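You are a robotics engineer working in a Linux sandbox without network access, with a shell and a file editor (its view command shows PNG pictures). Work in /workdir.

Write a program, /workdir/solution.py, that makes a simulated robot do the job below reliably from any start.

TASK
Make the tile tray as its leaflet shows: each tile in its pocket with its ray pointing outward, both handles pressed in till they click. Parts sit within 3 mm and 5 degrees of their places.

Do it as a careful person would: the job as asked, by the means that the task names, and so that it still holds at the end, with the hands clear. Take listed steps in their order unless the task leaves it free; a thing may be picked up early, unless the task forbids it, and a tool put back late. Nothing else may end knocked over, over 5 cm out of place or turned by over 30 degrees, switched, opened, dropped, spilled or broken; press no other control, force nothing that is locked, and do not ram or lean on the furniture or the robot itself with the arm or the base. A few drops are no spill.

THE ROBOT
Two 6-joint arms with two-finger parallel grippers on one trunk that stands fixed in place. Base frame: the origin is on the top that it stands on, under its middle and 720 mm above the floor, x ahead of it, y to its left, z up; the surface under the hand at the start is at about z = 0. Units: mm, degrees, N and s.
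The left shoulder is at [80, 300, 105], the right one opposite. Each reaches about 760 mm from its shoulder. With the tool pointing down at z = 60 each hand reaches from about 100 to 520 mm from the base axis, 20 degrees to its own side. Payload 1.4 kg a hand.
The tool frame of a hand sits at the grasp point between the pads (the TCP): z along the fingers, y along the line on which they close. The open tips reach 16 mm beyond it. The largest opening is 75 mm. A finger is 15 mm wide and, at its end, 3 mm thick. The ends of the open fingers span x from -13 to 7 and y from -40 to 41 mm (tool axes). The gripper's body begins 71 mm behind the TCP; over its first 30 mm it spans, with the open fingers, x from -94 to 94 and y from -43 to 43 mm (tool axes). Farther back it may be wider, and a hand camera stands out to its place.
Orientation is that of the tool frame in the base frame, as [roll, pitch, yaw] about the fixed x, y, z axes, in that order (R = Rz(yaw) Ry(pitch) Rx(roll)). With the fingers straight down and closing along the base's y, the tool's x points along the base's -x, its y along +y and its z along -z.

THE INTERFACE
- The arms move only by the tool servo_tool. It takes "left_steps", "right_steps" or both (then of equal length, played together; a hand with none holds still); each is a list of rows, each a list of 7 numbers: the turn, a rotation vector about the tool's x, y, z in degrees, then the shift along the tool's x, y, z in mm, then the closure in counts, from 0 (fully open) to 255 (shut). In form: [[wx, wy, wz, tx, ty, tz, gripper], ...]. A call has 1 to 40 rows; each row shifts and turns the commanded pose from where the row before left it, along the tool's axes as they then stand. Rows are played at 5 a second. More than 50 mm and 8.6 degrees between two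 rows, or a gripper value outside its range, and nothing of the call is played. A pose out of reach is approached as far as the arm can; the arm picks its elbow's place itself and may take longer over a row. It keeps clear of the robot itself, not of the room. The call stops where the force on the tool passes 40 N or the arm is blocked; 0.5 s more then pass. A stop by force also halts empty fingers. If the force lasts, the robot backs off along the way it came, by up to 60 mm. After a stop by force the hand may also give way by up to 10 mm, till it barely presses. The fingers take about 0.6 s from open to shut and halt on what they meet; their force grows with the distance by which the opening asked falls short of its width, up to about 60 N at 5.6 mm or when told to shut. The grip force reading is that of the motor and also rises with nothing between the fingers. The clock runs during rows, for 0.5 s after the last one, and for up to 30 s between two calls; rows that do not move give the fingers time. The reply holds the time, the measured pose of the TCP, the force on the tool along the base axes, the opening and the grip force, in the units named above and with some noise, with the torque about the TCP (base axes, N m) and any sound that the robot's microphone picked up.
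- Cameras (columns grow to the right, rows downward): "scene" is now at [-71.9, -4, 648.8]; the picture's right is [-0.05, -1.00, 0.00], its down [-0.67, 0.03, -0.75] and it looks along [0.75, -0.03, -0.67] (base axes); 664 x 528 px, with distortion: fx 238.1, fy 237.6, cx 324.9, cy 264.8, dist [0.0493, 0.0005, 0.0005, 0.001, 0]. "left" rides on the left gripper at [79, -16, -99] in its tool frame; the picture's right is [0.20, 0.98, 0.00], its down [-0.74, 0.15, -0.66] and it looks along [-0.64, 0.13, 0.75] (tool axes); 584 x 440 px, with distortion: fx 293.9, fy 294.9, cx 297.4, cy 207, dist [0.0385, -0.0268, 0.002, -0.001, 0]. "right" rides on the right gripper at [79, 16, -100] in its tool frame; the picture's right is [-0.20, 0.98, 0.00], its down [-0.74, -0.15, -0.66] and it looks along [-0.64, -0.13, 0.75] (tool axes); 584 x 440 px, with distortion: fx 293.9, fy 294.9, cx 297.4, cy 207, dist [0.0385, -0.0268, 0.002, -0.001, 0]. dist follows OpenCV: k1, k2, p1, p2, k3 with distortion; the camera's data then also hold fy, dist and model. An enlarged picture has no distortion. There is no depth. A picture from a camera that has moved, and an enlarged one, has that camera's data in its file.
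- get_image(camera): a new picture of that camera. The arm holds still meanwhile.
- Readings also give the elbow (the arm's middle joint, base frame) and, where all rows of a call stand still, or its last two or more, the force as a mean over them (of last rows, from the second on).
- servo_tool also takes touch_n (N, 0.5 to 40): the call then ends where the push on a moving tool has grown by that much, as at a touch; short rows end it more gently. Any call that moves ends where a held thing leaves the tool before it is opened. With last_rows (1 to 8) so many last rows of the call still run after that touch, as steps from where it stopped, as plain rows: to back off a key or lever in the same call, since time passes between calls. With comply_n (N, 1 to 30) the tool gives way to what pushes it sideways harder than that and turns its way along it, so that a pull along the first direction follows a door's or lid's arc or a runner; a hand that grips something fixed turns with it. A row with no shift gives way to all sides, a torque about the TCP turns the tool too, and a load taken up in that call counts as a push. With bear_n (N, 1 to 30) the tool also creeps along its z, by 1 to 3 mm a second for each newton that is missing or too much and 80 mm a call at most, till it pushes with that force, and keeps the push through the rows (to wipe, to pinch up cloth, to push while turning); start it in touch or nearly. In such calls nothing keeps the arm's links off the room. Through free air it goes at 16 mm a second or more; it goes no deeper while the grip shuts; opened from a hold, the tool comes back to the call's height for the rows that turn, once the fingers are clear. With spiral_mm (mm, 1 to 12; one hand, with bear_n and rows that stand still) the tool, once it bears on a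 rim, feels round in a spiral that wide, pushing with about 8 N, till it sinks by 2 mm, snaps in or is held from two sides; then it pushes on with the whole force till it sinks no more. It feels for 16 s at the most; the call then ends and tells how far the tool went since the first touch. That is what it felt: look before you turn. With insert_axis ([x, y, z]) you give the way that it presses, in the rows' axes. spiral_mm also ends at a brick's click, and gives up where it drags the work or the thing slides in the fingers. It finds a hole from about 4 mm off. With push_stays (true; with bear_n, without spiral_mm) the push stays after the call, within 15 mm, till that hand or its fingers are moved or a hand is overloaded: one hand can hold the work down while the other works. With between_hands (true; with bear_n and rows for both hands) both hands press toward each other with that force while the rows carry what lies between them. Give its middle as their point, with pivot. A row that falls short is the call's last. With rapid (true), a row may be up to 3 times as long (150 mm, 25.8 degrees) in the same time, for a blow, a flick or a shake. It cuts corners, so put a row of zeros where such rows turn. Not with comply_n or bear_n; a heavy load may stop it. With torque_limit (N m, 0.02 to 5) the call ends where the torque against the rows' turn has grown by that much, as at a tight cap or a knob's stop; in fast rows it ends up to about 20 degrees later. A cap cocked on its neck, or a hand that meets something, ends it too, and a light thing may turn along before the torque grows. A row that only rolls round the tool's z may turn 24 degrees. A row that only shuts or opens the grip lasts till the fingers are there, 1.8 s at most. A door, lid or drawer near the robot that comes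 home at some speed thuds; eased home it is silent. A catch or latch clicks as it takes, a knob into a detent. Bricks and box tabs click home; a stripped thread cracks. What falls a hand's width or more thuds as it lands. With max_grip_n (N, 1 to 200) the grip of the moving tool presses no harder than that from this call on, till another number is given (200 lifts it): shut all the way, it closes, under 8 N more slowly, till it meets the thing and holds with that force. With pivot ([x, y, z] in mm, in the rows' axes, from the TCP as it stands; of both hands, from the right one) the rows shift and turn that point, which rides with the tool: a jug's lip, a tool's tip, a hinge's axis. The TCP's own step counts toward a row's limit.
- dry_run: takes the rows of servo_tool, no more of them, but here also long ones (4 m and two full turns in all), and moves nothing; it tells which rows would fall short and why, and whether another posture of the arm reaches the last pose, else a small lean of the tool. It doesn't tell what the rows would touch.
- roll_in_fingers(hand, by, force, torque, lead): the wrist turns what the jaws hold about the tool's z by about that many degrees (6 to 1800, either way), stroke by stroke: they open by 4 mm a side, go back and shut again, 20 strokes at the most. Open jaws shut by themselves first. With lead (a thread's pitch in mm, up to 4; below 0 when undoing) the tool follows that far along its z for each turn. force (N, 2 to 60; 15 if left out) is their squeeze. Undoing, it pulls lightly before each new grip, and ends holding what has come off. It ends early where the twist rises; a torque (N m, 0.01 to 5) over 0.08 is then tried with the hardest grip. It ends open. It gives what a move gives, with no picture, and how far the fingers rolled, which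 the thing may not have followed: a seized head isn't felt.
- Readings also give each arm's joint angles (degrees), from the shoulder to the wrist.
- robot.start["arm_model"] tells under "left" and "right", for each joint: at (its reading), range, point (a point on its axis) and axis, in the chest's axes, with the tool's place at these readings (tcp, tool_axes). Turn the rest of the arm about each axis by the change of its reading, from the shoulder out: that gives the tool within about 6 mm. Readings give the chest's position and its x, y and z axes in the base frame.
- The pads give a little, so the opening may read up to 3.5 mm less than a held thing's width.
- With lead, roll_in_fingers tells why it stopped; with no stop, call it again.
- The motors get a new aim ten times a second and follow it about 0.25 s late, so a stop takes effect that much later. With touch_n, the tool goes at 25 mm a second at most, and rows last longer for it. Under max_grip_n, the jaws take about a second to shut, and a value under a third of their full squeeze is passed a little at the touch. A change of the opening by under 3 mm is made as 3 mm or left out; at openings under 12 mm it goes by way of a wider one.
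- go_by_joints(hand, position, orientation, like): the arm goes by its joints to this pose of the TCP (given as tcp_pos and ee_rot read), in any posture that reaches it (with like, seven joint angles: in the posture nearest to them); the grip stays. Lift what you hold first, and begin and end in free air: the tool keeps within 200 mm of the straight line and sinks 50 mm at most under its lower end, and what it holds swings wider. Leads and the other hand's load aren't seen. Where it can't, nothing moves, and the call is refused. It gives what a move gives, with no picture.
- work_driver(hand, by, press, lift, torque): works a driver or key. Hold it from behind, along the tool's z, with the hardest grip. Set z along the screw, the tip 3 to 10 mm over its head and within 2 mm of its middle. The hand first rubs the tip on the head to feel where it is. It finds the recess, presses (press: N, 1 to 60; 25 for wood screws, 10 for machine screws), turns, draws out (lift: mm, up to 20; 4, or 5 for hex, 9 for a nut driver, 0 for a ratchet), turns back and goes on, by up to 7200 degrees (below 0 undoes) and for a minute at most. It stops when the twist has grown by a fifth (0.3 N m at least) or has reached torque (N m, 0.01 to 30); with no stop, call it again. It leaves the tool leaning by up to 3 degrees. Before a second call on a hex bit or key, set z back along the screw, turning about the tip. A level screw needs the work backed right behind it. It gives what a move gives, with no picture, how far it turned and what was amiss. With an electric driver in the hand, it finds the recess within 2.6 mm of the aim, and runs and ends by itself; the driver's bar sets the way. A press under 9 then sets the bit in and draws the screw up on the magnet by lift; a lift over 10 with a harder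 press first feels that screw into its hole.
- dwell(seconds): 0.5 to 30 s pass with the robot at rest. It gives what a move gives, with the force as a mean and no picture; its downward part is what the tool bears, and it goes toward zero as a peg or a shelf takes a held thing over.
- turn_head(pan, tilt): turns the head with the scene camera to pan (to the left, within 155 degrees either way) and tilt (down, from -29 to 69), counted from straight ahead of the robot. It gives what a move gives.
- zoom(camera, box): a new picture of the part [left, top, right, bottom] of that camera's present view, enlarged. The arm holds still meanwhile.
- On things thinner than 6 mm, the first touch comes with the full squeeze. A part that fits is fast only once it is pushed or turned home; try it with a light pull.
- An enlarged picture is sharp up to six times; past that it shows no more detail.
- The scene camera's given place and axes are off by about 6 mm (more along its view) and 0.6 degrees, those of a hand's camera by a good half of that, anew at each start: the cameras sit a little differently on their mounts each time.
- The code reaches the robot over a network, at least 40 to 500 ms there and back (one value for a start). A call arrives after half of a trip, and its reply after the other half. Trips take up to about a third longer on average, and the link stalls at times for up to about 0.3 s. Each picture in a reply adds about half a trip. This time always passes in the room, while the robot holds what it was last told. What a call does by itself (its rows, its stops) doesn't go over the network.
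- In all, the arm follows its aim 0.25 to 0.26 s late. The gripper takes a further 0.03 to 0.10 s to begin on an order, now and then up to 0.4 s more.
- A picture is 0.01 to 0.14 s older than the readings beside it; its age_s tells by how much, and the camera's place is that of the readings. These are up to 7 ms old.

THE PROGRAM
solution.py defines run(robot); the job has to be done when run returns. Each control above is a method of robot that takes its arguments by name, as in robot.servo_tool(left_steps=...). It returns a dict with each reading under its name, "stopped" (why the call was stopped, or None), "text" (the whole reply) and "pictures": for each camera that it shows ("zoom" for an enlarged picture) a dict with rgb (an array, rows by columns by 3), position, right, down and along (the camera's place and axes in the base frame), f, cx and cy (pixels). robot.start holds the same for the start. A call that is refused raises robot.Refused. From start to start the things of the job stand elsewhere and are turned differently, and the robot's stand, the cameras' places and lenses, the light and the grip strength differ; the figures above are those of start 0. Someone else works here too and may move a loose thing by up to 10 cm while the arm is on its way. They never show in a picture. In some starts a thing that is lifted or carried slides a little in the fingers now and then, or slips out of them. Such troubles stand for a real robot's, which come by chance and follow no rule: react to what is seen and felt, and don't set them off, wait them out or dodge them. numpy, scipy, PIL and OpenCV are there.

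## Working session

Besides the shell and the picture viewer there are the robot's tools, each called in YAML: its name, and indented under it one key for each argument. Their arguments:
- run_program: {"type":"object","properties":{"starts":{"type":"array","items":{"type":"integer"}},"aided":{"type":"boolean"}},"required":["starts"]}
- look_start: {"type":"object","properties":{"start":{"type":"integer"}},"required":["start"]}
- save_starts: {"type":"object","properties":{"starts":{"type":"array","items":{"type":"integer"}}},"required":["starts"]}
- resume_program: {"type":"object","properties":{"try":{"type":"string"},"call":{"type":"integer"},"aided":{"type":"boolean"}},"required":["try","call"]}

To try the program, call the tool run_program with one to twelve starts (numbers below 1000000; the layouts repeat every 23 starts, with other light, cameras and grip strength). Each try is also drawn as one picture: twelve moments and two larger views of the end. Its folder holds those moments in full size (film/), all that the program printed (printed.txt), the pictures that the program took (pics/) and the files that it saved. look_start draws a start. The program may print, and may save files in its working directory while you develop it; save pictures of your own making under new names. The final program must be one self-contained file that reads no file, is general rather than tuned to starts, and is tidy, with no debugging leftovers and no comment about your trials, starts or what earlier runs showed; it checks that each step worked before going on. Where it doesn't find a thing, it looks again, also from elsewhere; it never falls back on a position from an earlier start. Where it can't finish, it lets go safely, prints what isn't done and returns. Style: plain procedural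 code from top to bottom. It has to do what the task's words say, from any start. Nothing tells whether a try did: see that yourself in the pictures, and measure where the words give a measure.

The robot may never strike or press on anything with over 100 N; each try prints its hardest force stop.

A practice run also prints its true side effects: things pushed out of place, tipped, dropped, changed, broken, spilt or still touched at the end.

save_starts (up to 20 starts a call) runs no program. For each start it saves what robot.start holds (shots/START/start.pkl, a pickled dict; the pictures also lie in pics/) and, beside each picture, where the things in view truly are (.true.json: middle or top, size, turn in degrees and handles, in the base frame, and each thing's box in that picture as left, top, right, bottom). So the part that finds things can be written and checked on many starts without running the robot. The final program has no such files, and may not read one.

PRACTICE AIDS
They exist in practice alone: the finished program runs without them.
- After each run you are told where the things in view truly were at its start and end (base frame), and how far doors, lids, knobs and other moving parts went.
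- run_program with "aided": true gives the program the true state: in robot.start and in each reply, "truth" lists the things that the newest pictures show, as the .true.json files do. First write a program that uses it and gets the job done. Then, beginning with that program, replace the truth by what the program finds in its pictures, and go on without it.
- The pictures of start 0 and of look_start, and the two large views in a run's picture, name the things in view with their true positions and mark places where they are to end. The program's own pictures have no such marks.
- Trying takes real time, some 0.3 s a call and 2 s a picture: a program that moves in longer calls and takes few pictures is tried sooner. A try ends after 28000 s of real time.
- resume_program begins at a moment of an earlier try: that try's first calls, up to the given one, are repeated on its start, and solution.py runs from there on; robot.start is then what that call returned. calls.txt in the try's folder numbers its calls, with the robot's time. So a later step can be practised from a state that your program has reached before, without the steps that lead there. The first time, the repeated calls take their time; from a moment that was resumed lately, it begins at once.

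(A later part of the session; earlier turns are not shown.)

```bash
cd /workdir/dev; cat p6_move.py p7_find.py
```

```text
def part_points(name):
    """Points on a part's surface, in its own frame."""
    if name in POCKETS:
        return np.array([(x, y, z) for x in (-23, -12, 0, 12, 23) for y in (-23, -12, 0, 12, 23) for z in (0, -10)
                         if 23 in (abs(x), abs(y))], float)
    around = np.array([(np.cos(a), np.sin(a)) for a in np.arange(8) * np.pi / 4])
    return np.vstack([np.c_[np.full(8, x), 6 * around] for x in np.linspace(-46, 46, 9)]
                     + [np.c_[x + r * around[:, 0], r * around[:, 1], np.full(8, z)]
                        for x in (-POST_X, POST_X) for z, r in ((-16, 4.5), (-27, 5.4), (-36, 1.5))])


def clearance(points, boxes, upright=1.0):
    """The least distance of points from boxes, below zero inside. Upright distance counts so many times."""
    frames, halves = inv(np.array([pose for pose, _ in boxes])), np.array([half for _, half in boxes])
    beyond = abs(points @ frames[:, :3, :3].transpose(0, 2, 1) + frames[:, None, :3, 3]) - halves[:, None]
    beyond *= 1 + (upright - 1) * frames[:, None, :3, 2] ** 2
    return (norm(np.maximum(beyond, 0), axis=2) + np.minimum(beyond.max(2), 0)).min()


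def swept_points(hand):
    """Points of a hand and of what it holds, in the tool's frame."""
    points = hand_points(max(finger_gap(hand), arms[hand]['opening']))
    if arms[hand]['holds']:
        name, in_hand = arms[hand]['holds']
        points = np.vstack([points, apply(in_hand, part_points(name))])
    return points


def held_boxes(hand, grow=0.0):
    if not arms[hand]['holds']:
        return []
    name, in_hand = arms[hand]['holds']
    return [(at, np.add(half, grow)) for at, half in part_boxes(name, tool(hand) @ in_hand)]


def hand_boxes(hand, T):
    """Boxes around a hand at a pose and around its fingers."""
    rings = finger_rings(finger_gap(hand))
    slices = [rings[side, i:i + 2].reshape(-1, 3) for side in (0, 1) for i in range(4)]
    fingers = [(shift(*(points.max(0) + points.min(0)) / 2), np.ptp(points, axis=0) / 2 + 1) for points in slices]
    return [(T @ at, half) for at, half in (*BODY, *fingers)]


def in_the_way(hand):
    """Boxes for all that a hand must keep clear of, the other hand included."""
    return obstacles() + hand_boxes(other(hand), tool(other(hand))) + held_boxes(other(hand))


def lifted(hand, q, z):
    """Joint angles with the tool raised to a height, and drawn in where it would get out of reach."""
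    T = pose_at(hand, q)
    rise, inward = max(z - T[2, 3], 0), shoulder(hand)[:2] - T[:2, 3]
    poses = [shift(*inward / norm(inward) * rise * share, rise) @ T for share in (0, 0.5, 1)]
    return joints_for(hand, next((pose for pose in poses if margin(hand, pose) > 1), T))


def travel(hand, T):
    """Take a hand to a pose by the lowest way that is clear."""
    start, end = arms[hand]['goal'], joints_for(hand, T)
    held = arms[hand]['holds']
    points, boxes = swept_points(hand), in_the_way(hand)
    enough = min(14, *(clearance(apply(pose_at(hand, q), points), boxes) - 1 for q in (start, end)))
    ways = []
    for z in (0, 75, 95, 120, 150):
        stops = [start, lifted(hand, start, z), lifted(hand, end, z), end]
        legs = [(a, b) for a, b in zip(stops, stops[1:]) if abs(a - b).max() > 0.01]
        path = [q for a, b in legs for q in leg(hand, a, b, 28 if held else 38)] or [end]
        probes = [q for a, b in legs for q in leg(hand, a, b, 14)] or [end]
        ways.append((min(clearance(apply(pose_at(hand, q), points), boxes) for q in probes), path))
        if ways[-1][0] >= enough:
            break
    if not play(hand, max(ways, key=lambda way: way[0])[1]):
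        glide(hand, pose_at(hand, lifted(hand, joints(hand), tool(hand)[2, 3] + 30)))
        return False
    return True


def resting(hand, out, swing):
    """A pose with the tool pointing down, so far out from the shoulder."""
    return shift(*shoulder(hand)[:2], 130) @ turn(z=swing) @ shift(out) @ turn(y=180)


def swing_to(hand, *poses):
    stops = [arms[hand]['goal'], *(joints_for(hand, T) for T in poses)]
    play(hand, [q for a, b in zip(stops, stops[1:]) for q in leg(hand, a, b, 38)])


def park(hand):
    """Swing an arm, drawn in, out of the head camera's view."""
    swing = {'left': 115, 'right': -85}[hand]
    if not arms[hand].get('parked'):
        drawn_in = resting(hand, 210, arms[hand]['goal'][0])
        if 'tray' in room:
            travel(hand, drawn_in)
        swing_to(hand, drawn_in, resting(hand, 210, swing), resting(hand, 340 if hand == 'left' else 210, swing))
        arms[hand]['parked'] = True


def stand_by(hand):
    """Bring an arm in front of its shoulder, clear of the other arm's work."""
    if arms[hand].pop('parked', False):
        swing_to(hand, resting(hand, 210, arms[hand]['goal'][0]), resting(hand, 210, 0))
    elif tool(hand)[1, 3] * SIDES[hand] < 280 or tool(hand)[2, 3] < 70:
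        travel(hand, resting(hand, 240, 5 * SIDES[hand]))


def other(hand):
    return 'left' if hand == 'right' else 'right'


def use(hand):
    """Give one arm the room in the middle."""
    if not arms[other(hand)].get('parked'):
        stand_by(other(hand))
    if arms[hand].get('parked'):
        stand_by(hand)


def vantage(hand, point, roll, distance, least_tilt=0):
    """A clear pose in which the tool points at a point from about a distance, as upright as the arm allows, or None."""
    swing = np.degrees(np.arctan2(*(point - shoulder(hand))[1::-1]))
    points, boxes = swept_points(hand), in_the_way(hand)
    options = [(abs(tilt) + farther / 2 + abs(less) / 2, tilt, distance + farther, roll * (1 - less / 100))
               for tilt in range(-20, 61, 10) if tilt >= least_tilt or not least_tilt
               for farther in (0, 20, 50, 90, 140, 200) for less in (0, 30, 60)]
    for _, tilt, far, rolled in sorted(options):
        T = shift(*point) @ turn(z=swing) @ turn(y=-tilt) @ turn(z=rolled) @ turn(y=180) @ shift(z=-far)
        if margin(hand, T) > 5 and clearance(apply(T, points), boxes) > 22:
            return T


def head_views(aside):
    """Enlarged views of the whole table, taken with both arms out of the way."""
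    robot, views = link['robot'], []
    for hand in SIDES:
        park(hand)
    lens = robot.start['pictures']['scene']
    middle, half = np.array([lens['cx'], lens['cy']]), lens['f'] * np.array([0.36, 0.288])
    for pan, tilt in HEAD_TURNS:
        link['reply'] = robot.turn_head(pan=pan + aside, tilt=tilt)
        box = [int(v) for v in (*(middle - half), *(middle + half))]
        views.append(make_view(robot.zoom(camera='scene', box=box)['pictures']['zoom']))
        views[-1]['pose'] = views[-1]['pose'] @ room.get('head fix', np.eye(4))
    return views


def find_mount(hand, views):
    """Where a hand's camera sits, from enlarged views of the fingertips against different backgrounds."""
    view = dict(views[0], pose=np.mean([view['camera'] for view in views], 0), hidden=0 * views[0]['hidden'])
    pairs = [(dict(view, rgb=one['rgb'], pose=one['camera']), [features(one, 'black')]) for one in views]
    images, model = [np.mean([images[0] for _, images in pairs], 0)], finger_outline(views[0]['gap'])
    sight = -view['pose'][:3, 3] / norm(view['pose'][:3, 3])
    guesses = [slide(view, images, model, shift(*sight * depth), 9) for depth in (-8, -4, 0, 4, 8)]
    fingers, share = max((fit(pairs, model, guess, (2, 1.5, 1, 1, 0.6, 0.6), (4, 4, 4, 0.05, 0.05, 0.05)) for guess in guesses),
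                         key=lambda found: found[1])
    arms[hand]['mount'] = arms[hand]['seat'] = shift(*-fingers[:3, 3])
    return share > 0.5


def learn_errors(hand, sightings):
    """Fit an arm's joint offsets, the shift of its foot and its camera's turn to (joint readings, true camera pose)."""
    arm = arms[hand]

    def misfit(error):
        arm.update(error=error, mount=turn(*error[9:]) @ arm['seat'])
        gaps = [gap_to(pose_at(hand, view['joints']) @ arm['mount'] @ view['camera'] @ inv(true) @ room['tray'], room['tray'])
                for view, true in sightings]
        return np.r_[np.ravel(np.divide(gaps, (0.5, 0.5, 0.7, 0.2, 0.2, 0.15))), error / np.repeat((2, 8, 0.4), (6, 3, 3))]

    misfit(least_squares(misfit, arm['error'], loss='soft_l1', diff_step=None, max_nfev=20).x)


CALIBRATION = {'left': ((0, 0, 0, 110, 0), (40, -50, 70, 75, 0), (-30, 60, -70, 75, 0), (50, 60, 0, 70, 25),
                        (-20, -60, -85, 70, 0), (0, 20, 85, 90, 20)),
               'right': ((0, 0, 0, 150, 30), (20, -30, 55, 130, 30), (-20, -30, -55, 130, 30), (-30, -50, 0, 90, 20))}


def calibrate(hand):
    """Learn an arm's errors from views of its own fingertips and of the tray."""
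    use(hand)
    tips, views, sightings = [], [], []
    for extra in (0, 40):
        for x, y, roll, distance, tilt in CALIBRATION[hand]:
            pose = vantage(hand, apply(room['tray'], (x, y, 0)), roll, distance + extra, tilt)
            if pose is not None and travel(hand, pose):
                views.append(look(hand, room['tray'][:3, 3], 140))
                if len(tips) < 4 or extra:
                    tips.append(look(hand, apply(tool(hand), (2, 0, 10)), 45))
        mounted = find_mount(hand, tips)
        for view in views:
            seen, share = find_tray(place_view(view), room['tray'], loose_boxes(grow=6))
            if share > 0.55:
                sightings.append((view, room['tray'] @ inv(seen) @ view['pose']))
                learn_errors(hand, sightings)
        views = []
        if mounted and len(sightings) >= len(CALIBRATION[hand]) - 1:
            return
    if not sightings:
        raise RuntimeError(f'the {hand} hand did not find the tray')


def symmetries(name):
    """The turns that leave a part looking the same."""
    return [turn(z=angle) for angle in range(0, 360, 180 if name in HANDLES else 360 if kind_of(name) else 90)]


def turned_like(name, pose, like):
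    return min((pose @ same for same in symmetries(name)), key=lambda pose: norm(gap_to(pose, like)[3:]))


def grounded(name, pose):
    """A part's pose set down on what lies under it, which takes out small errors in height."""
    points, boxes = apply(pose, part_points(name)), obstacles([name])
    touch = next((dz for dz in np.arange(8, -9, -0.5) if clearance(points + (0, 0, dz), boxes) < 0.2), 8)
    return pose if touch == 8 or over_tray(pose[:3, 3]) else shift(z=touch) @ pose


def fallen(name, pose):
    """A part's pose lowered from the air onto what lies under it."""
    points, boxes = apply(pose, part_points(name)), obstacles([name])
    return shift(z=-next(dz for dz in range(1000) if clearance(points - (0, 0, dz), boxes) < 1)) @ pose


def enter_parts(views, known=(), least=0.0):
    """Put the loose parts that views show on the map, if they match that well. Returns their names."""
    tiles, handles = find_parts(views, known)
    taken = placed | {arm['holds'][0] for arm in arms.values() if arm['holds']}
    found = {name: pose for name, (quality, pose) in tiles.items() if quality > least and name not in taken}
    for quality, pose in handles:
        free = [name for name in HANDLES if name not in found and name not in taken]
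        apart = {name: norm(posts_middle(pose) - posts_middle(parts[name])) for name in HANDLES if name in parts}
        if free and quality > least and all(apart[name] > 30 for name in placed & set(HANDLES)):
            found[min(free, key=lambda name: apart.get(name, 30))] = pose
    for name, pose in found.items():
        parts[name] = grounded(name, pose)
    return list(found)


def map_table():
    """Map the room and the parts with the head camera, from other angles if the tray does not show."""
    for aside in (0, 12, -12, 24):
        views = head_views(aside)
        if map_room(views):
            enter_parts(views)
            return
    raise RuntimeError('the tray was not found')


def glance(hand, point, radius=130):
    """Bring the map up to date around a point. Returns the names of the parts seen there."""
    known = held_boxes(hand, 3) + loose_boxes(set(parts) - placed, 2)
    return enter_parts([look(hand, point, radius)], known, 1.4)


def look_from_above(point, distance, roll=0):
    """Point the nearer hand, wide open, at a place. Returns which hand it is, or None if it cannot get there."""
    hand = 'left' if point[1] > -30 else 'right'
    use(hand)
    arms[hand]['opening'] = WIDEST
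    pose = vantage(hand, point, roll, distance)
    return hand if pose is not None and travel(hand, pose) else None


def look_on_tray(name, roll):
    """Look for a part that has fallen on the tray, where it does not stand out from the tiles."""
    level = room['tray'] @ shift(z=11)
    hand = look_from_above(level[:3, 3], 110, roll)
    if not hand:
        return
    view = look(hand, level[:3, 3], 160)
    view['hidden'] |= cover(view, map(corners, loose_boxes(POCKETS, 4)))
    if name in POCKETS:
        points = apply(level, [(x, y, 0) for x in range(-90, 91, 30) for y in range(-120, 121, 30)])
        tiles = [find_tile(view, kind_of(name), point, 16, (8, 8, 8, 8, 8, 10)) for point in points]
        found = [(tile[0], tile[2]) for tile in tiles if tile and tile[1] == name]
    else:
        bar, _ = find_shape([view], 'is wood', level[2, 3], [(0, 0, 58, 16, -1), (0, 0, 48, 6, 2.5)], range(0, 180, 6))
        found = find_handles([view], [bar @ turn(x=angle) for angle in HANDLE_ROLLS], loose_boxes())
    quality, pose = max(found, key=lambda part: part[0], default=(0, None))
    if quality > 1.3:
        parts[name] = pose


def search(name):
    """Look for a part around where it was, then with the head, on the tray and all over the table. Returns whether it is found."""
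    near = parts.pop(name)[:3, 3] if name in parts else room['tray'][:3, 3]
    right, left = room['table edges']
    points = sorted((np.array([x, y, 10.0]) for y in np.linspace(right + 130, left - 130, 7) for x in (240, 440)),
                    key=lambda point: norm(point - near))
    for roll in (0, 50):
        for k, point in enumerate([near, *points]):
            hand = look_from_above(point, 140, roll)
            if hand:
                glance(hand, point, 400)
            if k == 0 and name not in parts:
                enter_parts(head_views(roll / 5))
            if k == 0 and name not in parts:
                look_on_tray(name, roll)
            if name in parts:
                return True
    return False


def see_tile(view, name, guess):
    """The pose of a tile that a view shows near a guess, or None. One that seems about level is taken as level."""
    kind, boxes = kind_of(name), loose_boxes([name]) + [tray_box(room['tray'])]
    found = find_tile(view, kind, guess[:3, 3], 20, (10, 10, 10, 10, 10, 10), boxes, [guess @ ray_turn(name)])
    if not found or found[1] != name:
        return None
    pose = found[2]
    if tilt_of(pose) < 5 and not over_tray(pose[:3, 3]):
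        level = shift(*pose[:3, 3]) @ turn(z=yaw_of(pose)) @ ray_turn(name)
        quality, level = fit_tile(view, kind, [level], (3, 3, 3, 0.3, 0.3, 3), boxes, (1.5, 1, 0.7, 0.5))
        pose = level @ inv(ray_turn(name)) if quality else pose
    return turned_like(name, pose, guess)


def see_handle(view, name, guess):
    """The pose of a handle that a view shows near a guess, or None."""
    boxes = loose_boxes([name])
    images = [features(view, 'colour'), features(view, 'brass')]
    guesses = [guess, slide(view, images, HANDLE, guess, 12, boxes), *handle_guesses(view, guess[:3, 3], 25, boxes)[:6]]
    for _, pose in find_handles([view], guesses, boxes):
        if norm(posts_middle(pose) - posts_middle(guess)) < 35:
            return turned_like(name, pose, guess)


def examine(hand, name):
    """Put a part on the map from a close view. Returns its pose as seen, or None."""
    if name in POCKETS:
        seen = see_tile(look(hand, parts[name][:3, 3], 55), name, parts[name])
    else:
        seen = see_handle(look(hand, apply(parts[name], (0, 0, -12)), 70), name, parts[name])
    if seen is not None:
        parts[name] = grounded(name, seen)
    return seen


def inspect(name, roll):
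    """Look closely at a part and its neighbours. Returns whether it is still there."""
    hand = look_from_above(parts[name][:3, 3], 60, roll)
    if hand:
        glance(hand, parts[name][:3, 3])
    return bool(hand) and examine(hand, name) is not None
```

```bash
cd /workdir/dev; cat p8_grasp.py; cat dbg.py dbg2.py
```

```text
def tip_grasps(frame, depth, alongs, tilts, cost=0.0):
    """Grasps, as (cost, tool pose), from above a frame: closing along its y, tilted about that line and set off along
    its x, with the fingertips reaching so deep below it."""
    grasps = []
    for along in alongs:
        for tilt in tilts:
            T = shift(along) @ turn(y=180 - tilt) @ shift(-1.5, 0, -16)
            grasps.append((cost + (tilt / 12) ** 2 + abs(along - alongs[0]) / 8,
                           frame @ shift(z=-depth - apply(T, finger_rings(0))[..., 2].min()) @ T))
    return sorted(grasps, key=lambda grasp: grasp[0])


def tile_grasps(alongs, tilts):
    return [grasp for k in range(4) for grasp in tip_grasps(turn(z=90 * k), 6.5, alongs, tilts)]


STEEP, ANY_TILT = (0, 10, -10, 20, -20), (0, 10, -10, 20, -20, 30, -30, 40, 50)
TO_POCKET = tile_grasps((0, 8, -8), STEEP)
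TILE_ASIDE = tile_grasps((0, 8, -8, 15, -15), ANY_TILT)
TO_HAND_OVER = tip_grasps(turn(x=90), 3.5, (15,), (0, 10, -10))
TO_HOLES = tip_grasps(np.eye(4), 5.5, (-8, 0, -18), STEEP)
HANDLE_ASIDE = [grasp for side in (0, 180) for grasp in
                tip_grasps(turn(x=90) @ turn(z=side), 3.5, (0, -12, 12), ANY_TILT)
                + [g for x in (-POST_X, POST_X) for g in
                   tip_grasps(shift(x, 0, -19) @ turn(x=90) @ turn(z=90 + side), 3, (-2,), ANY_TILT, 4)]]
HANDLE_OVER = tip_grasps(turn(x=180), 3.5, (0,), ANY_TILT, 1) + tip_grasps(np.eye(4), 4, (0, -15, 15), ANY_TILT, 1)
HAND_OVER = shift(340, -30, 100) @ turn(-48, -20, 0)
TAKE_OVER = tip_grasps(np.eye(4), 5.5, (-20,), (0,))[0][1]
tried = []


def homes(name):
    """The poses in the tray's frame at which a part may end; a handle goes to the free side."""
    if name in POCKETS:
        return [pocket(name)]
    sides = [shift(0, y, 27) for y in (98, -98)]
    taken = [parts[handle][:3, 3] for handle in placed & set(HANDLES) - {name}]
    return [side for side in sides if all(norm((room['tray'] @ side)[:3, 3] - point) > 60 for point in taken)]


def near_home(name):
    """Whether a part is mapped within a few mm and degrees of a place where it may end."""
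    return any(abs(gap_to(room['tray'] @ home @ same, parts[name])).max() < 8 for home in homes(name) for same in symmetries(name))


def above(T, height):
    """A tool pose raised by so much, square to the line on which the fingers close."""
    up = np.array([0, 0, 1.0]) - T[2, 1] * T[:3, 1]
    return shift(*up / norm(up) * height) @ T


def reach_cost(hand, T):
    """How near a pose is to the end of the arm's range, and to poses already tried in vain for this part."""
    least = min(margin(hand, T), margin(hand, above(T, 30)) + 3)
    failed = sum((abs(gap_to(was, T)) < (25, 25, 25, 35, 35, 35)).all() for was in tried)
    return max(16 - least, 0) ** 2 / 50 + 5 * failed if least > 4 else np.inf


def take_cost(name, T):
    """How tight it is for the open hand at a pose, and the best opening."""
    openings = (70, 60, 54) if name in POCKETS else (40, 28, 20)
    boxes = obstacles([name])
    wide = apply(above(T, 30), hand_points(WIDEST))
    clear = [clearance(np.vstack([apply(T, hand_points(opening)), wide]), boxes, 2.5) for opening in openings]
    return min((max(6 - room_left, 0) ** 2 / 3 + 1.5 * k ** 2 if room_left > -4 else np.inf, opening)
               for k, (room_left, opening) in enumerate(zip(clear, openings)))


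def leave_cost(hand, name, T):
    """What it costs to bring a hand with a part to a pose; a finger between two tiles counts extra."""
    cost = reach_cost(hand, T)
    if cost < np.inf:
        points, boxes = hand_points(50 if name in POCKETS else 20), obstacles([name])
        if clearance(apply(T, points[points[:, 2] < 0]), boxes) < 5:
            return np.inf
        cost += 2 * (clearance(apply(T, [(1.5, y, 13) for y in (-31, 31)]), loose_boxes([name]) or boxes[:1]) < 1)
    return cost


def cheapest(hand, name, pose, grasps, goals, limit):
    """The best plan under a cost limit for one hand to take a part from a pose to one of the goals (cost, pose)."""
    best = None
    for start in (pose @ same for same in symmetries(name)):
        for cost, grasp in grasps:
            T = start @ grasp
            if cost >= limit or T[2, 2] > -0.5 or abs(T[2, 1]) > 0.72:
                continue
            cost += reach_cost(hand, T)
            tight, opening = take_cost(name, T) if cost < limit else (np.inf, 0)
            for extra, goal in goals:
                if cost + tight + extra < limit:
                    total = cost + tight + extra + leave_cost(hand, name, goal @ grasp)
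                    if total < limit:
                        best, limit = dict(cost=total, hand=hand, start=start, grasp=grasp, opening=opening, goal=goal), total
    return best


def direct_plan(name, pose, limit):
    """The best plan under a cost limit that gets a part from a pose to the tray without setting it down."""
    goals = [(0, room['tray'] @ home) for home in homes(name)]
    plan = cheapest('left', name, pose, TO_POCKET if name in POCKETS else TO_HOLES, goals, limit)
    if plan or name in POCKETS:
        return plan and dict(plan, purpose='fit')
    plan = cheapest('right', name, pose, TO_HAND_OVER, [(0, HAND_OVER)], limit)
    return plan and dict(plan, purpose='hand over')


def free_spot(name):
    """A free place on the table that both hands reach."""
    radius, boxes = 52 if name in POCKETS else 72, obstacles([name])[1:]
    grid = [np.array([x, y, 0.0]) for x in range(220, 400, 15) for y in range(-135, 136, 15)]
    return min(grid, key=lambda spot: 5 * max(radius - clearance(spot[None] + (0, 0, 5), boxes), 0)
               + max(norm(spot - shoulder(hand)) for hand in SIDES))


def aside_goals(name, spot):
    """Poses, with their costs, in which to leave a part at a spot so that it can go to the tray from there."""
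    lying = shift(z=10) if name in POCKETS else shift(0, 12, 6) @ turn(x=-90)
    goals = []
    for yaw in range(0, 360, 20):
        pose = shift(*spot) @ turn(z=yaw) @ lying
        onward = direct_plan(name, pose, 4)
        goals.append((onward['cost'] if onward else 12, pose))
    return sorted(goals, key=lambda goal: goal[0])


def tipping(goals):
    """Leaning poses from which a handle that is let go falls over into lying ones."""
    return [(cost, shift(z=lift) @ goal @ turn(x=roll)) for cost, goal in goals for lift, roll in ((9, -40), (22, 40))]


def make_plan(name):
    """How to move a part on: straight to the tray if that goes well, else by way of a free spot. None if no hand gets at it."""
    best = direct_plan(name, parts[name], 40)
    if best is None or best['cost'] > 7:
        goals = aside_goals(name, free_spot(name))
        ways = [(TILE_ASIDE, goals)] if name in POCKETS else [(HANDLE_ASIDE, goals), (HANDLE_OVER, tipping(goals))]
        for hand in SIDES:
            for grasps, goals in ways:
                plan = cheapest(hand, name, parts[name], grasps, goals, best['cost'] - 6 if best else 60)
                best = dict(plan, purpose='set aside', cost=plan['cost'] + 6) if plan else best
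    return best


# ---------------------------------------------------------------- dev only
import pickle, time, traceback, copy
np.set_printoptions(precision=1, suppress=True, linewidth=200)
LOG, TRUTH, CLOCK = [], {}, [0.0, 0]
CAP = 1100


def note_truth(reply):
    things = reply.get('truth') or []
    if isinstance(things, dict):
        things = things.get('things', [])
    for t in things:
        if 'handle' in t['name']:
            old = [h for h in TRUTH.get('handles', []) if h.get('call') == CLOCK[1] or norm(np.subtract(h['centre'], t['centre'])) > 25]
            TRUTH['handles'] = (old + [dict(t, call=CLOCK[1])])[-4:]
        else:
            TRUTH[t['name']] = dict(t, call=CLOCK[1])


class Spy:
    def __init__(self, robot):
        self.robot, self.start, self.Refused = robot, robot.start, robot.Refused
        note_truth(robot.start)

    def __getattr__(self, name):
        def call(**kw):
            if CLOCK[1] >= CAP:
                raise OverflowError('call cap')
            try:
                reply = getattr(self.robot, name)(**kw)
            except self.Refused as e:
                dbg('REFUSED', name, e)
                raise
            CLOCK[1] += 1
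            CLOCK[0] = reply.get('time', CLOCK[0])
            note_truth(reply)
            LOG.append(dict(n=CLOCK[1], call=name, kw=kw, reply={k: v for k, v in reply.items() if k != 'pictures'}))
            if reply.get('stopped'):
                dbg('STOPPED', reply['stopped'])
            text = reply.get('text', '')
            for line in text.splitlines():
                if name != 'dry_run' and any(w in line.lower() for w in ('heard', 'out of reach')):
                    dbg('TEXT', line[:200])
            return reply
        return call


def dbg(*a):
    print(f'[{CLOCK[1]} {CLOCK[0]:.0f}s]', *a)


def vs_truth(name, pose):
    """estimate - truth: dx dy dz dyaw dtilt"""
    if name in POCKETS:
        t = TRUTH.get(name + ' tile')
        if not t:
            return None
        return np.r_[apply(pose, (0, 0, -5)) - t['centre'], (yaw_of(pose) - t['yaw'] - 90 + 180) % 360 - 180, tilt_of(pose) - t['tilt']]
    c = apply(pose, (0, 0, -15))
    t = min(TRUTH.get('handles', []), key=lambda t: norm(c - t['centre']) + 0.02 * (CLOCK[1] - t['call']), default=None)
    if t:
        return np.r_[c - t['centre'], (yaw_of(pose) - t['yaw'] - 90 + 90) % 180 - 90, tilt_of(pose) - t['tilt']]


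def keep(view, **extra):
    v = {k: view[k] for k in ('pose', 'dist', 'f', 'c', 'hand', 'joints', 'gap', 'camera') if k in view}
    v['jpg'] = cv2.imencode('.jpg', view['rgb'].astype(np.uint8)[:, :, ::-1], [1, 97])[1]
    v['hid'] = cv2.imencode('.png', view['hidden'])[1]
    LOG.append(dict(n=CLOCK[1], view=v, truth=copy.deepcopy(TRUTH), state=state(), **extra))


def state():
    return copy.deepcopy(dict(arms=arms, room=room, parts=parts, placed=placed))


def spy_on(name, after=None, before=None):
    inner = globals()[name]

    def outer(*a, **kw):
        if before:
            before(*a, **kw)
        result = inner(*a, **kw)
        if after:
            after(result, *a, **kw)
        return result
    globals()[name] = outer


spy_on('look', lambda view, *a, **kw: keep(view))
spy_on('head_views', lambda views, aside: [keep(v) for v in views])
_run = run


def run(robot):
    t0 = time.process_time()
    try:
        _run(Spy(robot))
    except Exception:
        traceback.print_exc()
        print(traceback.format_exc()[-1200:])
    dbg('end; cpu', round(time.process_time() - t0))
    LOG.append(dict(n=CLOCK[1], state=state(), truth=TRUTH))
    pickle.dump(LOG, open('log.pkl', 'wb'))
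    print(' ' * 3000)


def short(T):
    return f'{T[:3, 3]} yaw {yaw_of(T):.0f} tilt {tilt_of(T):.0f}'


OFFSET = np.zeros(5)


def rel(name, pose):
    v = vs_truth(name, pose)
    if v is None:
        return None
    v[:2] -= room['tray'][:2, 3] - TRUTH['tray frame']['centre'][:2]
    return v


def truth_home(name):
    t = TRUTH.get(name + ' tile')
    return np.subtract(t['centre'], np.r_[np.add(TRUTH['tray frame']['centre'][:2], np.multiply(POCKETS[name], PITCH)), 24.4]), (t['yaw'] + 270) % 360 - 180, t['tilt']


spy_on('map_table', lambda r: dbg('survey', len(parts), 'missing', [n for n in (*POCKETS, *HANDLES) if n not in parts]))
spy_on('calibrate', lambda r, hand: dbg('cal', hand, arms[hand]['error'], arms[hand]['seat'][:3, 3]))
spy_on('search', lambda r, name: dbg('SEARCH done', r), lambda name: dbg('SEARCH', name, parts.get(name, np.eye(4))[:3, 3]))
spy_on('look_on_tray', lambda r, name, roll: dbg('ON TRAY', name in parts))
spy_on('restate', before=lambda hand: dbg('RESTATE', hand))
spy_on('examine', lambda r, hand, name: dbg('  examine', hand, name, None if r is None else rel(name, r)))
spy_on('make_plan', lambda p, name: dbg('plan', name, short(parts[name]), p and (p['hand'], p['purpose'], round(float(p['cost']), 1), p['opening'], p['grasp'][:3, 3], round(180 - tilt_of(p['start'] @ p['grasp'])))))
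spy_on('take', lambda r, name, plan: r or dbg('TAKE FAILED', name, finger_gap(plan['hand'])))
spy_on('lift', lambda r, hand: r or dbg('LIFT FAILED', finger_gap(hand)))
spy_on('grip', lambda r, hand, name, pose, grasp: dbg('  grip', r, finger_gap(hand), gap_to(inv(grasp), inv(tool(hand)) @ pose)))
spy_on('line_up', lambda r, home, *a: dbg('  line_up', r is not None))
spy_on('let_go', before=lambda hand, opening: dbg('  let go; lag', gap_to(pose_at(hand, arms[hand]['goal']), tool(hand))))
spy_on('tile_in_place', lambda r, name: dbg('IN PLACE' if r else 'NOT IN PLACE', name, _fit.get('r'), 'truth', truth_home(name)))
_held = {}
spy_on('measure_tile', lambda r: dbg('  measure', None if r is None else gap_to(room['tray'], r), 'slid', gap_to(_held['h'], arms['left']['holds'][1]),
                                     'off', None if r is None else gap_to(r @ homes(arms['left']['holds'][0])[0], tool('left') @ arms['left']['holds'][1]), 'true', truth_home(arms['left']['holds'][0])[0]),
       lambda: _held.update(h=arms['left']['holds'][1]))


def handle_truth():
    return [(t['centre'], t['yaw'], t['tilt']) for t in TRUTH['handles'] if CLOCK[1] - t['call'] < 3]


spy_on('measure_handle', lambda r: dbg('  measure', None if r is None else gap_to(room['tray'], r), 'slid', gap_to(_held['h'], arms['left']['holds'][1]),
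                                       'at', None if r is None else gap_to(np.eye(4), inv(r) @ tool('left') @ arms['left']['holds'][1] @ shift(z=-15)), 'true', handle_truth()[-2:], TRUTH['tray frame']['centre']),
       lambda: _held.update(h=arms['left']['holds'][1]))
spy_on('hand_over', lambda r, name: dbg('  hand_over', r))
spy_on('unload', before=lambda hand: arms[hand]['holds'] and dbg('UNLOAD', hand, arms[hand]['holds'][0], finger_gap(hand)))
spy_on('move_in', lambda r, hand, T: r or dbg('  move_in failed', gap_to(T, tool(hand))))
spy_on('press', lambda r, T: dbg('PRESS', r, gap_to(T, tool('left')), [e['reply'].get('left_wrist_force') for e in LOG if 'reply' in e][-2], handle_truth()))
spy_on('offer_handle', lambda r: dbg('  offer', None if r is None else gap_to(tool('right') @ arms['right']['holds'][1], r)))
_q = []
spy_on('best_handle', lambda r, views, guess, *a: dbg('    best_handle', len(views), round(float(r[1]), 2), gap_to(guess, r[0])))
_fit = {}
spy_on('fit_tile', lambda r, view, kind, guesses, *a: _fit.update(r=(round(float(r[0]), 2), None if r[1] is None else gap_to(guesses[0], r[1]))))
spy_on('fit_tray', lambda r, *a: r[1] < 0.6 and dbg('  low tray share', round(float(r[1]), 2)))
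```

```bash
cd /workdir/dev; cat p9_work.py
```

```text
def holding(hand):
    """Whether the fingers stand as wide as the part that they should hold."""
    low, high = (42, 50) if arms[hand]['holds'][0] in POCKETS else (4, 14.5)
    return low < finger_gap(hand) < high


def grip(hand, name, pose, grasp):
    """Shut the fingers on a part at a pose; the pads square it up to the grasp. Returns whether they hold it."""
    off = gap_to(inv(grasp), inv(tool(hand)) @ pose)
    arms[hand]['holds'] = name, nudge(inv(grasp), off * (1, 0, 1, 0, 1, 0))
    set_grip(hand, 0)
    return holding(hand)


def let_go(hand, opening):
    """Open the fingers and draw them away upwards."""
    name, in_hand = arms[hand]['holds']
    parts[name], arms[hand]['holds'] = tool(hand) @ in_hand, None
    set_grip(hand, opening)
    glide(hand, above(tool(hand), 12), pace=4, learn=0)
    glide(hand, above(tool(hand), 30))


def move_in(hand, T):
    """Take the open fingers the last way to a grasp. Returns whether nothing held them back."""
    for _ in range(3):
        if not glide(hand, T, pace=4):
            return False
        short = apply(inv(tool(hand)), T[:3, 3])[2]
        if short < 1.3:
            break
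    return short < 4


def take(name, plan):
    """Grip a part as planned, after a last look at it. Returns whether the hand holds it."""
    hand, planned = plan['hand'], plan['start'] @ plan['grasp']
    use(hand)
    parts[name], arms[hand]['opening'] = plan['start'], WIDEST
    if not (travel(hand, above(planned, 45)) and glide(hand, above(planned, 30))):
        return False
    seen = examine(hand, name)
    if seen is None:
        return False
    T, tight = seen @ plan['grasp'], take_cost(name, parts[name] @ plan['grasp'])[0]
    if (abs(gap_to(planned, T)) > 14).any() or margin(hand, T) < 1 or tight > plan['cost'] + 6:
        return False
    plan['goal'] = shift(z=seen[2, 3] - parts[name][2, 3]) @ plan['goal']
    arms[hand]['opening'] = plan['opening']
    settle(hand, above(T, 12), 1.5 if tight < 1 else 0.7)
    if not move_in(hand, T):
        glide(hand, above(T, 45))
        return False
    if not grip(hand, name, seen, plan['grasp']):
        let_go(hand, plan['opening'])
        return False
    del parts[name]
    return True


def lift(hand):
    """Raise what a hand has gripped. Returns whether it still holds it."""
    T = pose_at(hand, arms[hand]['goal'])
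    return glide(hand, above(T, 20), above(T, 45)) and holding(hand)


def set_aside(hand, goal):
    """Put the held part down at a pose, or beside it if that place is no longer free."""
    name, in_hand = arms[hand]['holds']
    if not travel(hand, above(goal @ inv(in_hand), 45)):
        return
    spot = free_spot(name)
    glance(hand, spot)
    T = shift(*free_spot(name) - spot) @ goal @ inv(in_hand)
    if holding(hand) and travel(hand, above(T, 14)) and glide(hand, shift(z=-1) @ T, pace=4, learn=0):
        let_go(hand, 62 if name in POCKETS else 28)
        parts[name] = grounded(name, parts[name])


def unload(hand):
    """Leave a hand empty. What it holds is put down at a free spot, else right below it; what has slipped out is noted there."""
    for _ in range(3):
        if arms[hand]['holds'] and holding(hand):
            name, in_hand = arms[hand]['holds']
            use(hand)
            goals = aside_goals(name, free_spot(name))
            goals += tipping(goals) if name in HANDLES else []
            set_aside(hand, min(goals, key=lambda goal: goal[0] + leave_cost(hand, name, goal[1] @ inv(in_hand)))[1])
    if arms[hand]['holds']:
        name, in_hand = arms[hand]['holds']
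        below = fallen(name, tool(hand) @ in_hand)
        if holding(hand):
            glide(hand, below @ inv(in_hand), pace=4, learn=0)
            let_go(hand, WIDEST)
        parts[name], arms[hand]['holds'] = below, None


def see_tray(hand, point, radius):
    """A view around a point and the tray's pose in it, which is None if it does not show."""
    view, tiles = look(hand, point, radius), placed & set(POCKETS)
    boxes = loose_boxes(grow=2.5) + held_boxes('left', 2.5) + hand_boxes(other(hand), tool(other(hand)))
    seen, share = fit_tray(view, room['tray'], tiles, boxes)
    if share < 0.6:
        guess, _ = find_tray(view, room['tray'], boxes)
        moved = [(guess @ inv(room['tray']) @ box, half) for box, half in boxes]
        seen, share = max((seen, share), fit_tray(view, guess, tiles, moved), key=lambda found: found[1])
    return view, seen if share > 0.5 else None


def line_up(home, measure, height):
    """Bring the part in the left hand exactly above its home, by so much. Returns the tool's pose for the home, or None."""
    for tolerance in (0, 0.6, 0.6, 0.7, 0.8, 1.0, 1.2, 1.5, 2.0):
        if not holding('left'):
            return None
        tray = measure()
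        if tray is None:
            glide('left', shift(z=5) @ tool('left'))
            continue
        T = tray @ home @ inv(arms['left']['holds'][1])
        off = gap_to(shift(z=height) @ tray @ home, tool('left') @ arms['left']['holds'][1])
        if norm(off[:2]) < tolerance and norm(off[3:]) < 1.4 * tolerance and abs(off[2]) < 2:
            return T
        if margin('left', T) < 1 or not settle('left', shift(z=height) @ T, max(tolerance - 0.15, 0.55)):
            return None


def carry_over(home, height):
    return travel('left', shift(z=height) @ room['tray'] @ home @ inv(arms['left']['holds'][1]))


def tile_in_hand(view, name, guess):
    """The pose of a held tile in the tool's frame, from a view in that frame, or None."""
    kind, guess, spread = kind_of(name), guess @ ray_turn(name), (4, 1, 4, 0.7, 6, 1)
    quality, pose = fit_tile(view, kind, [guess], spread)
    if quality < 1.7:
        slid = [slide(view, tile_images(view, kind), TILES[kind], nudge(guess, np.array([0, 0, 0, 0, pitch, 0])), 12)
                for pitch in (0, -10, 10, -20, 20)]
        quality, pose = fit_tile(view, kind, [guess, *slid], spread)
    return pose @ inv(ray_turn(name)) if quality else None


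def measure_tile():
    """Find out how the tile sits in the left hand. Returns the tray's pose as that hand sees it, or None."""
    name, in_hand = arms['left']['holds']
    view = look('left', apply(tool('left'), in_hand[:3, 3]), 45)
    in_hand = tile_in_hand(dict(view, pose=inv(tool('left')) @ view['pose']), name, in_hand)
    if in_hand is not None:
        arms['left']['holds'] = name, in_hand
        return see_tray('left', room['tray'][:3, 3], 150)[1]


def tile_in_place(name):
    """Whether the left hand, from where it is, sees a tile lying flat in its pocket."""
    home, kind = room['tray'] @ pocket(name) @ ray_turn(name), kind_of(name)
    _, tray = see_tray('left', home[:3, 3], 110)
    if tray is None:
        return False
    view, boxes = look('left', home[:3, 3], 50), loose_boxes([name]) + [tray_box(room['tray'])]
    view['pose'] = room['tray'] @ inv(tray) @ view['pose']
    quality, pose = fit_tile(view, kind, [home], (2, 2, 0.02, 2, 2, 2), boxes, (2, 1.5, 1, 0.7, 0.5))
    if not quality or tile_name(view, kind, pose, boxes) != name:
        return False
    off = gap_to(home, pose)
    return norm(off[:2]) < 2.8 and norm(off[3:5]) < 3.4 and abs(off[5]) < 3


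def lay_tile(name):
    """Lay the tile that the left hand holds into its pocket, a little off the square outer walls. Returns whether it is in."""
    home = shift(*np.multiply(POCKETS[name], -0.6)) @ pocket(name)
    T = line_up(home, measure_tile, 8) if carry_over(home, 24) else None
    if T is None or not glide('left', shift(z=1) @ T, pace=4, learn=0):
        return False
    let_go('left', 50.5)
    return tile_in_place(name)


def best_handle(views, guess, reach, spread, boxes):
    """The pose and quality of a held handle in views, starting from a guess and from where each view would shift it."""
    guesses = [guess] + [slide(view, [features(view, 'colour'), features(view, 'brass')], HANDLE, guess, reach, boxes) for view in views]
    fits = [fit_handle(views, guess, (5, 4, 3, 2), spread, boxes)[0] for guess in guesses]
    return max((fit_handle(views, pose, (2, 1.5, 1, 0.7, 0.5), spread, boxes) for pose in fits), key=lambda found: found[1])


def refit_handle(hand, views):
    """Find out from views how the handle sits in a hand. Returns whether they show it."""
    name, in_hand = arms[hand]['holds']
    views = [dict(view, pose=inv(tool(hand)) @ view['pose']) for view in views]
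    seen, quality = best_handle(views, in_hand, 12, (5, 0.8, 5, 1, 6, 1), hand_boxes(hand, np.eye(4)))
    if quality > 1.1:
        arms[hand]['holds'] = name, seen
    return quality > 1.1


def offer_handle():
    """Hold out the handle in the right hand. Returns its pose as the left hand sees it from two sides, or None."""
    if not (travel('right', HAND_OVER @ inv(arms['right']['holds'][1])) and holding('right')):
        return None
    refit_handle('right', [look('right', posts_middle(HAND_OVER), 65)])
    in_hand = arms['right']['holds'][1]
    pose, views, arms['left']['opening'] = tool('right') @ in_hand, [], WIDEST
    stand_by('left')
    for aside in (-45, 65):
        if not travel('left', pose @ shift(y=aside) @ TAKE_OVER @ shift(z=-95)):
            return None
        views.append(look('left', posts_middle(pose), 80))
    for reach in (21, 3):
        pose, quality = best_handle(views, pose, reach, (10, 10, 10, 3, 3, 3), hand_boxes('right', pose @ inv(in_hand)))
    return pose if quality > 1.1 and holding('right') else None


def hand_over(name):
    """Pass a handle from the right hand to the left one. Returns whether the left one holds it."""
    pose = offer_handle()
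    if pose is None:
        return False
    T = pose @ TAKE_OVER
    away, arms['left']['opening'] = -T[:3, 2], 34
    taken = (glide('left', shift(*away * 60) @ T, pace=20) and settle('left', shift(*away * 18) @ T, 1.5, away * 14)
             and move_in('left', T) and grip('left', name, pose, TAKE_OVER))
    giver = 'right' if taken else 'left'
    arms[giver]['holds'] = None
    set_grip(giver, 30)
    glide(giver, tool(giver) @ shift(z=-20), tool(giver) @ shift(z=-55), pace=8)
    return taken and holding('left')


def watch(point):
    """Turn the right hand's camera on a point from the side, from as high as it reaches. Returns whether it got there."""
    arms['right']['opening'] = WIDEST
    points, boxes = swept_points('right'), in_the_way('right')
    for _, far, slope in sorted((far / 12 - slope, far, slope) for far in range(380, 640, 20) for slope in range(14, 33, 3)):
        T = shift(*point) @ turn(z=82) @ turn(y=slope) @ shift(-far) @ turn(y=124) @ turn(x=-7) @ shift(-79, -16, 100)
        if margin('right', T) > 8 and clearance(apply(T, points), boxes) > 22:
            return travel('right', T)
    return False


def measure_handle():
    """Find out how the handle sits in the left hand, with the right one watching from the side. Returns the tray's pose
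    as the left hand sees it, or None."""
    pose = tool('left') @ arms['left']['holds'][1]
    close = look('left', posts_middle(pose), 60)
    _, tray = see_tray('left', room['tray'][:3, 3], 150)
    side, side_tray = see_tray('right', apply(pose, (0, 0, -30)), 85)
    if tray is not None and side_tray is not None:
        if refit_handle('left', [close, dict(side, pose=tray @ inv(side_tray) @ side['pose'])]):
            return tray


def press_handle(name):
    """Put the handle that the left hand holds into its holes and press it home. Returns whether it is in."""
    in_hand = arms['left']['holds'][1]
    home = min((home @ same for home in homes(name) for same in symmetries(name)),
               key=lambda home: leave_cost('left', name, room['tray'] @ home @ inv(in_hand)) - home[1, 3] / 200)
    stand_by('right')
    if not (carry_over(home, 26) and watch((room['tray'] @ home)[:3, 3])):
        return False
    for _ in range(7):
        T = line_up(home, measure_handle, 11)
        if T is None:
            return False
        link['heard'] = ''
        if glide('left', shift(z=1) @ T, pace=4, learn=0) and tool('left')[2, 3] < T[2, 3] + 5 and press(T):
            let_go('left', 34)
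            return True
        if not glide('left', shift(z=18) @ T, pace=5, learn=0):
            return False
    return False


def press(T):
    """Push the left hand ever harder down on a pose, then ease off. Returns whether it clicked."""
    for depth in range(4, 64, 4):
        if clicked() or link['reply']['left_wrist_force'][2] > 35 or not glide('left', shift(z=-depth) @ T, pace=4, learn=0):
            break
    glide('left', tool('left'), pace=6, learn=0)
    return clicked()


def clicked():
    return 'snap' in link['heard'] or 'click' in link['heard']


def carry_out(name, plan):
    """Move a part on as planned. Returns whether it is then in its place.

    A handle that already stands in its holes is only pressed: if it has clicked before, lifting it would lift the tray."""
    standing = name in HANDLES and near_home(name) and plan['purpose'] == 'fit'
    if not take(name, plan):
        tried.append(plan['start'] @ plan['grasp'])
        return False
    if standing:
        link['heard'] = ''
        press(tool('left'))
        let_go('left', 34)
        return clicked() or near_home(name)
    if not lift(plan['hand']):
        return False
    if plan['purpose'] == 'set aside':
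        set_aside(plan['hand'], plan['goal'])
        return False
    if plan['purpose'] == 'hand over':
        return hand_over(name) and press_handle(name)
    tried.append(plan['goal'] @ plan['grasp'])
    return lay_tile(name) if name in POCKETS else press_handle(name)


def fit_part(name):
    """Get one part into its place, starting over where something goes amiss. Returns whether it is there."""
    tried.clear()
    for roll in (0, 0, 40, -40, 20, -20, 70, -70, 0, 40):
        if name not in parts or not inspect(name, roll):
            if not search(name):
                return False
        elif name in POCKETS and near_home(name) and tile_in_place(name):
            return True
        else:
            plan = make_plan(name)
            if plan and carry_out(name, plan):
                return True
            for hand in SIDES:
                unload(hand)
    return False


def fit_parts(names):
    """Fit parts whose order is free; one that fails gets a second turn after the others. Returns whether all are in."""
    for name in [*names, *names]:
        if name not in placed and fit_part(name):
            placed.add(name)
            if name in POCKETS:
                parts[name] = room['tray'] @ pocket(name)
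    return placed.issuperset(names)


def tiles_still_in():
    """Look at each pocket again and refit the tiles that are not in theirs. Returns whether they all are."""
    for name in sorted(POCKETS, key=POCKETS.get):
        look_from_above(parts[name][:3, 3], 70)
        if not tile_in_place(name):
            placed.remove(name)
    return fit_parts(POCKETS)


def run(robot):
    connect(robot)
    try:
        map_table()
        for hand in SIDES:
            calibrate(hand)
        middle, edge, corner = ([name for name in POCKETS if kind_of(name) == kind] for kind in range(3))
        if fit_parts(middle) and fit_parts(edge) and fit_parts(corner) and tiles_still_in() and fit_parts(HANDLES):
            tiles_still_in()
    except (RuntimeError, robot.Refused) as trouble:
        print('Stopped:', trouble)
        for hand in SIDES:
            restate(hand)
    for hand in SIDES:
        unload(hand)
    for hand in SIDES:
        park(hand)
    missing = [name for name in (*POCKETS, *HANDLES) if name not in placed]
    print('Not in place: ' + ', '.join(missing) if missing else 'The tray is finished.')
```

```bash
cd /workdir/dev; cp -r /workdir/dev /workdir/dev_bak3 2>/dev/null; rm -f /workdir/dev_bak3/*.pkl; cat lg.py; cat t_in.py; cat /tmp/c.py; cat /tmp/p3.py; cat mkset.py; df -h /workdir | tail -1
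```

```text
import time,pickle,sys,glob,json,copy
for f in sorted(glob.glob('/workdir/dev/p[0-9]_*.py')): exec(open(f).read())
from mont import mont
np.set_printoptions(precision=2,suppress=True,linewidth=200)
def load(run): return pickle.load(open(f'/workdir/runs/{run}/log.pkl','rb'))
def unview(e):
    v=dict(e['view']);v['rgb']=cv2.imdecode(v.pop('jpg'),1)[:,:,::-1].astype(np.float32);v['hidden']=cv2.imdecode(v.pop('hid'),0);return v
def restore(L,e):
    st=copy.deepcopy(e['state'])
    for k,d in (('arms',arms),('room',room),('parts',parts),('placed',placed)):
        d.clear();d.update(st.get(k,{}))
    link['reply']=[x for x in L if 'reply' in x and x['n']<=e['n'] and 'left_tcp_pos' in x['reply']][-1]['reply']
def at(L,n):
    e=[x for x in L if 'view' in x and x['n']<=n][-1];restore(L,e);return unview(e)
def img(v): return np.clip(v['rgb'],0,255).astype(np.uint8)[:,:,::-1].copy()
def draw(v,model,pose,boxes=(),im=None,col=(0,255,0)):
    if im is None: im=img(v)
    p,uv,n,ch=silhouette(v,model,pose,boxes)
    for a in uv: cv2.circle(im,tuple((a*16).astype(int)),14,col,-1,cv2.LINE_AA,4)
    return im
def calls(L,a,b):
    for x in L:
        if 'reply' in x and a<=x['n']<=b:
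            r=x['reply'];k=x['kw'];h='left' if 'left_steps' in k or k.get('camera')=='left' else 'right'
            print(x['n'],x['call'],h,len(k.get(h+'_steps',[])),r.get('time'),r.get(h+'_tcp_pos'),r.get(h+'_ee_rot'),r.get(h+'_wrist_force'),r.get(h+'_finger_gap'),r.get('stopped'),{a:b for a,b in k.items() if 'steps' not in a and a not in('camera','box')})
import sys,re; sys.path.insert(0,'/workdir/dev')
exec(open('/workdir/dev/lg.py').read())
def marks(run,pat):
    out=[]
    for l in open(f'/workdir/runs/{run}/printed.txt'):
        m=re.match(r'\[(\d+) \d+s\]\s+'+pat,l)
        if m: out.append((int(m.group(1)),)+m.groups()[1:])
    return out
def use_(e):
    st=copy.deepcopy(e['state'])
    for k,d in (('arms',arms),('room',room),('parts',parts),('placed',placed)):
        d.clear();d.update(st.get(k,{}))
    link['reply']=e['reply']
    return unview(e)
def load_set(what): return [s for s in pickle.load(open('/workdir/dev/set.pkl','rb')) if s['what']==what]
exec(open('/workdir/dev/t_in.py').read())
L=load(sys.argv[1]);a,b=int(sys.argv[2]),int(sys.argv[3])
for x in L:
    if 'reply' in x and a<=x['n']<=b:
        r=x['reply'];k=x['kw'];h='left' if 'left_steps' in k or k.get('camera')=='left' else 'right'
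        if x['call'] in('zoom','get_image'):
            print(x['n'],'   see',[(t['name'][:10],t['centre'],t['yaw'],t['tilt']) for t in r.get('truth',[]) if any(w in t['name'] for w in sys.argv[4:])]);continue
        print(x['n'],h,len(k.get(h+'_steps',[])),r.get('time'),r.get(h+'_tcp_pos'),r.get(h+'_ee_rot'),r.get(h+'_wrist_force'),r.get(h+'_finger_gap'),r.get('stopped'),[l for l in r['text'].splitlines() if 'heard' in l])
__name__='x'
exec(open('/tmp/p2.py').read())
A=[]
for i,s in enumerate(S):
    name=s['name'];v=use_(s['b'])
    for n in placed&set(POCKETS): parts[n]=room['tray']@pocket(n)
    v['pose']=room['tray']@inv(TR[i])@v['pose']
    p,sh,m,n,g=seated(v,name,(2,2,.02,2,2,2))
    A.append([sh,m,n/1765,norm(g[:2]),norm(g[3:5]),abs(g[5]),norm(v['pose'][:3,3]-p[:3,3])])
    if A[-1][3]>1.8 or A[-1][4]>2: print(i,name,np.array(A[-1]))
A=np.array(A);print(np.percentile(A,[0,5,50,95,100],axis=0))
# collect tile views (in tray, in hand, loose) from runs into small pickles
exec(open('/workdir/dev/t_in.py').read())
import os
S=pickle.load(open('/workdir/dev/set.pkl','rb')) if os.path.exists('/workdir/dev/set.pkl') else []
for run in sys.argv[1:]:
    L=load(run)
    def ent(n):
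        e=[x for x in L if 'view' in x and x['n']<=n][-1]
        return dict(e,reply=[x for x in L if 'reply' in x and x['n']<=e['n'] and 'left_tcp_pos' in x['reply']][-1]['reply'],
                    now=[x for x in L if 'reply' in x and x['n']<=e['n'] and 'truth' in x['reply']][-1]['reply']['truth'])
    for n,ok,name in marks(run,r'(NOT )?IN PLACE (\w+)'): S.append(dict(run=run,n=n,what='placed',name=name,a=ent(n-1),b=ent(n)))
    for n,res in []:
        if res=='None' and [x for x in L if 'view' in x and x['n']==n-1]==[]: S.append(dict(run=run,n=n,what='held',a=ent(n),b=None))
        else: S.append(dict(run=run,n=n,what='held',a=ent(n-1),b=ent(n)))
    for n,hand,name in []: S.append(dict(run=run,n=n,what='loose',name=name,hand=hand,a=ent(n)))
pickle.dump(S,open('/workdir/dev/set.pkl','wb'))
print(len(S))
/dev/vda        252G  5.9G   76G   8% /
```

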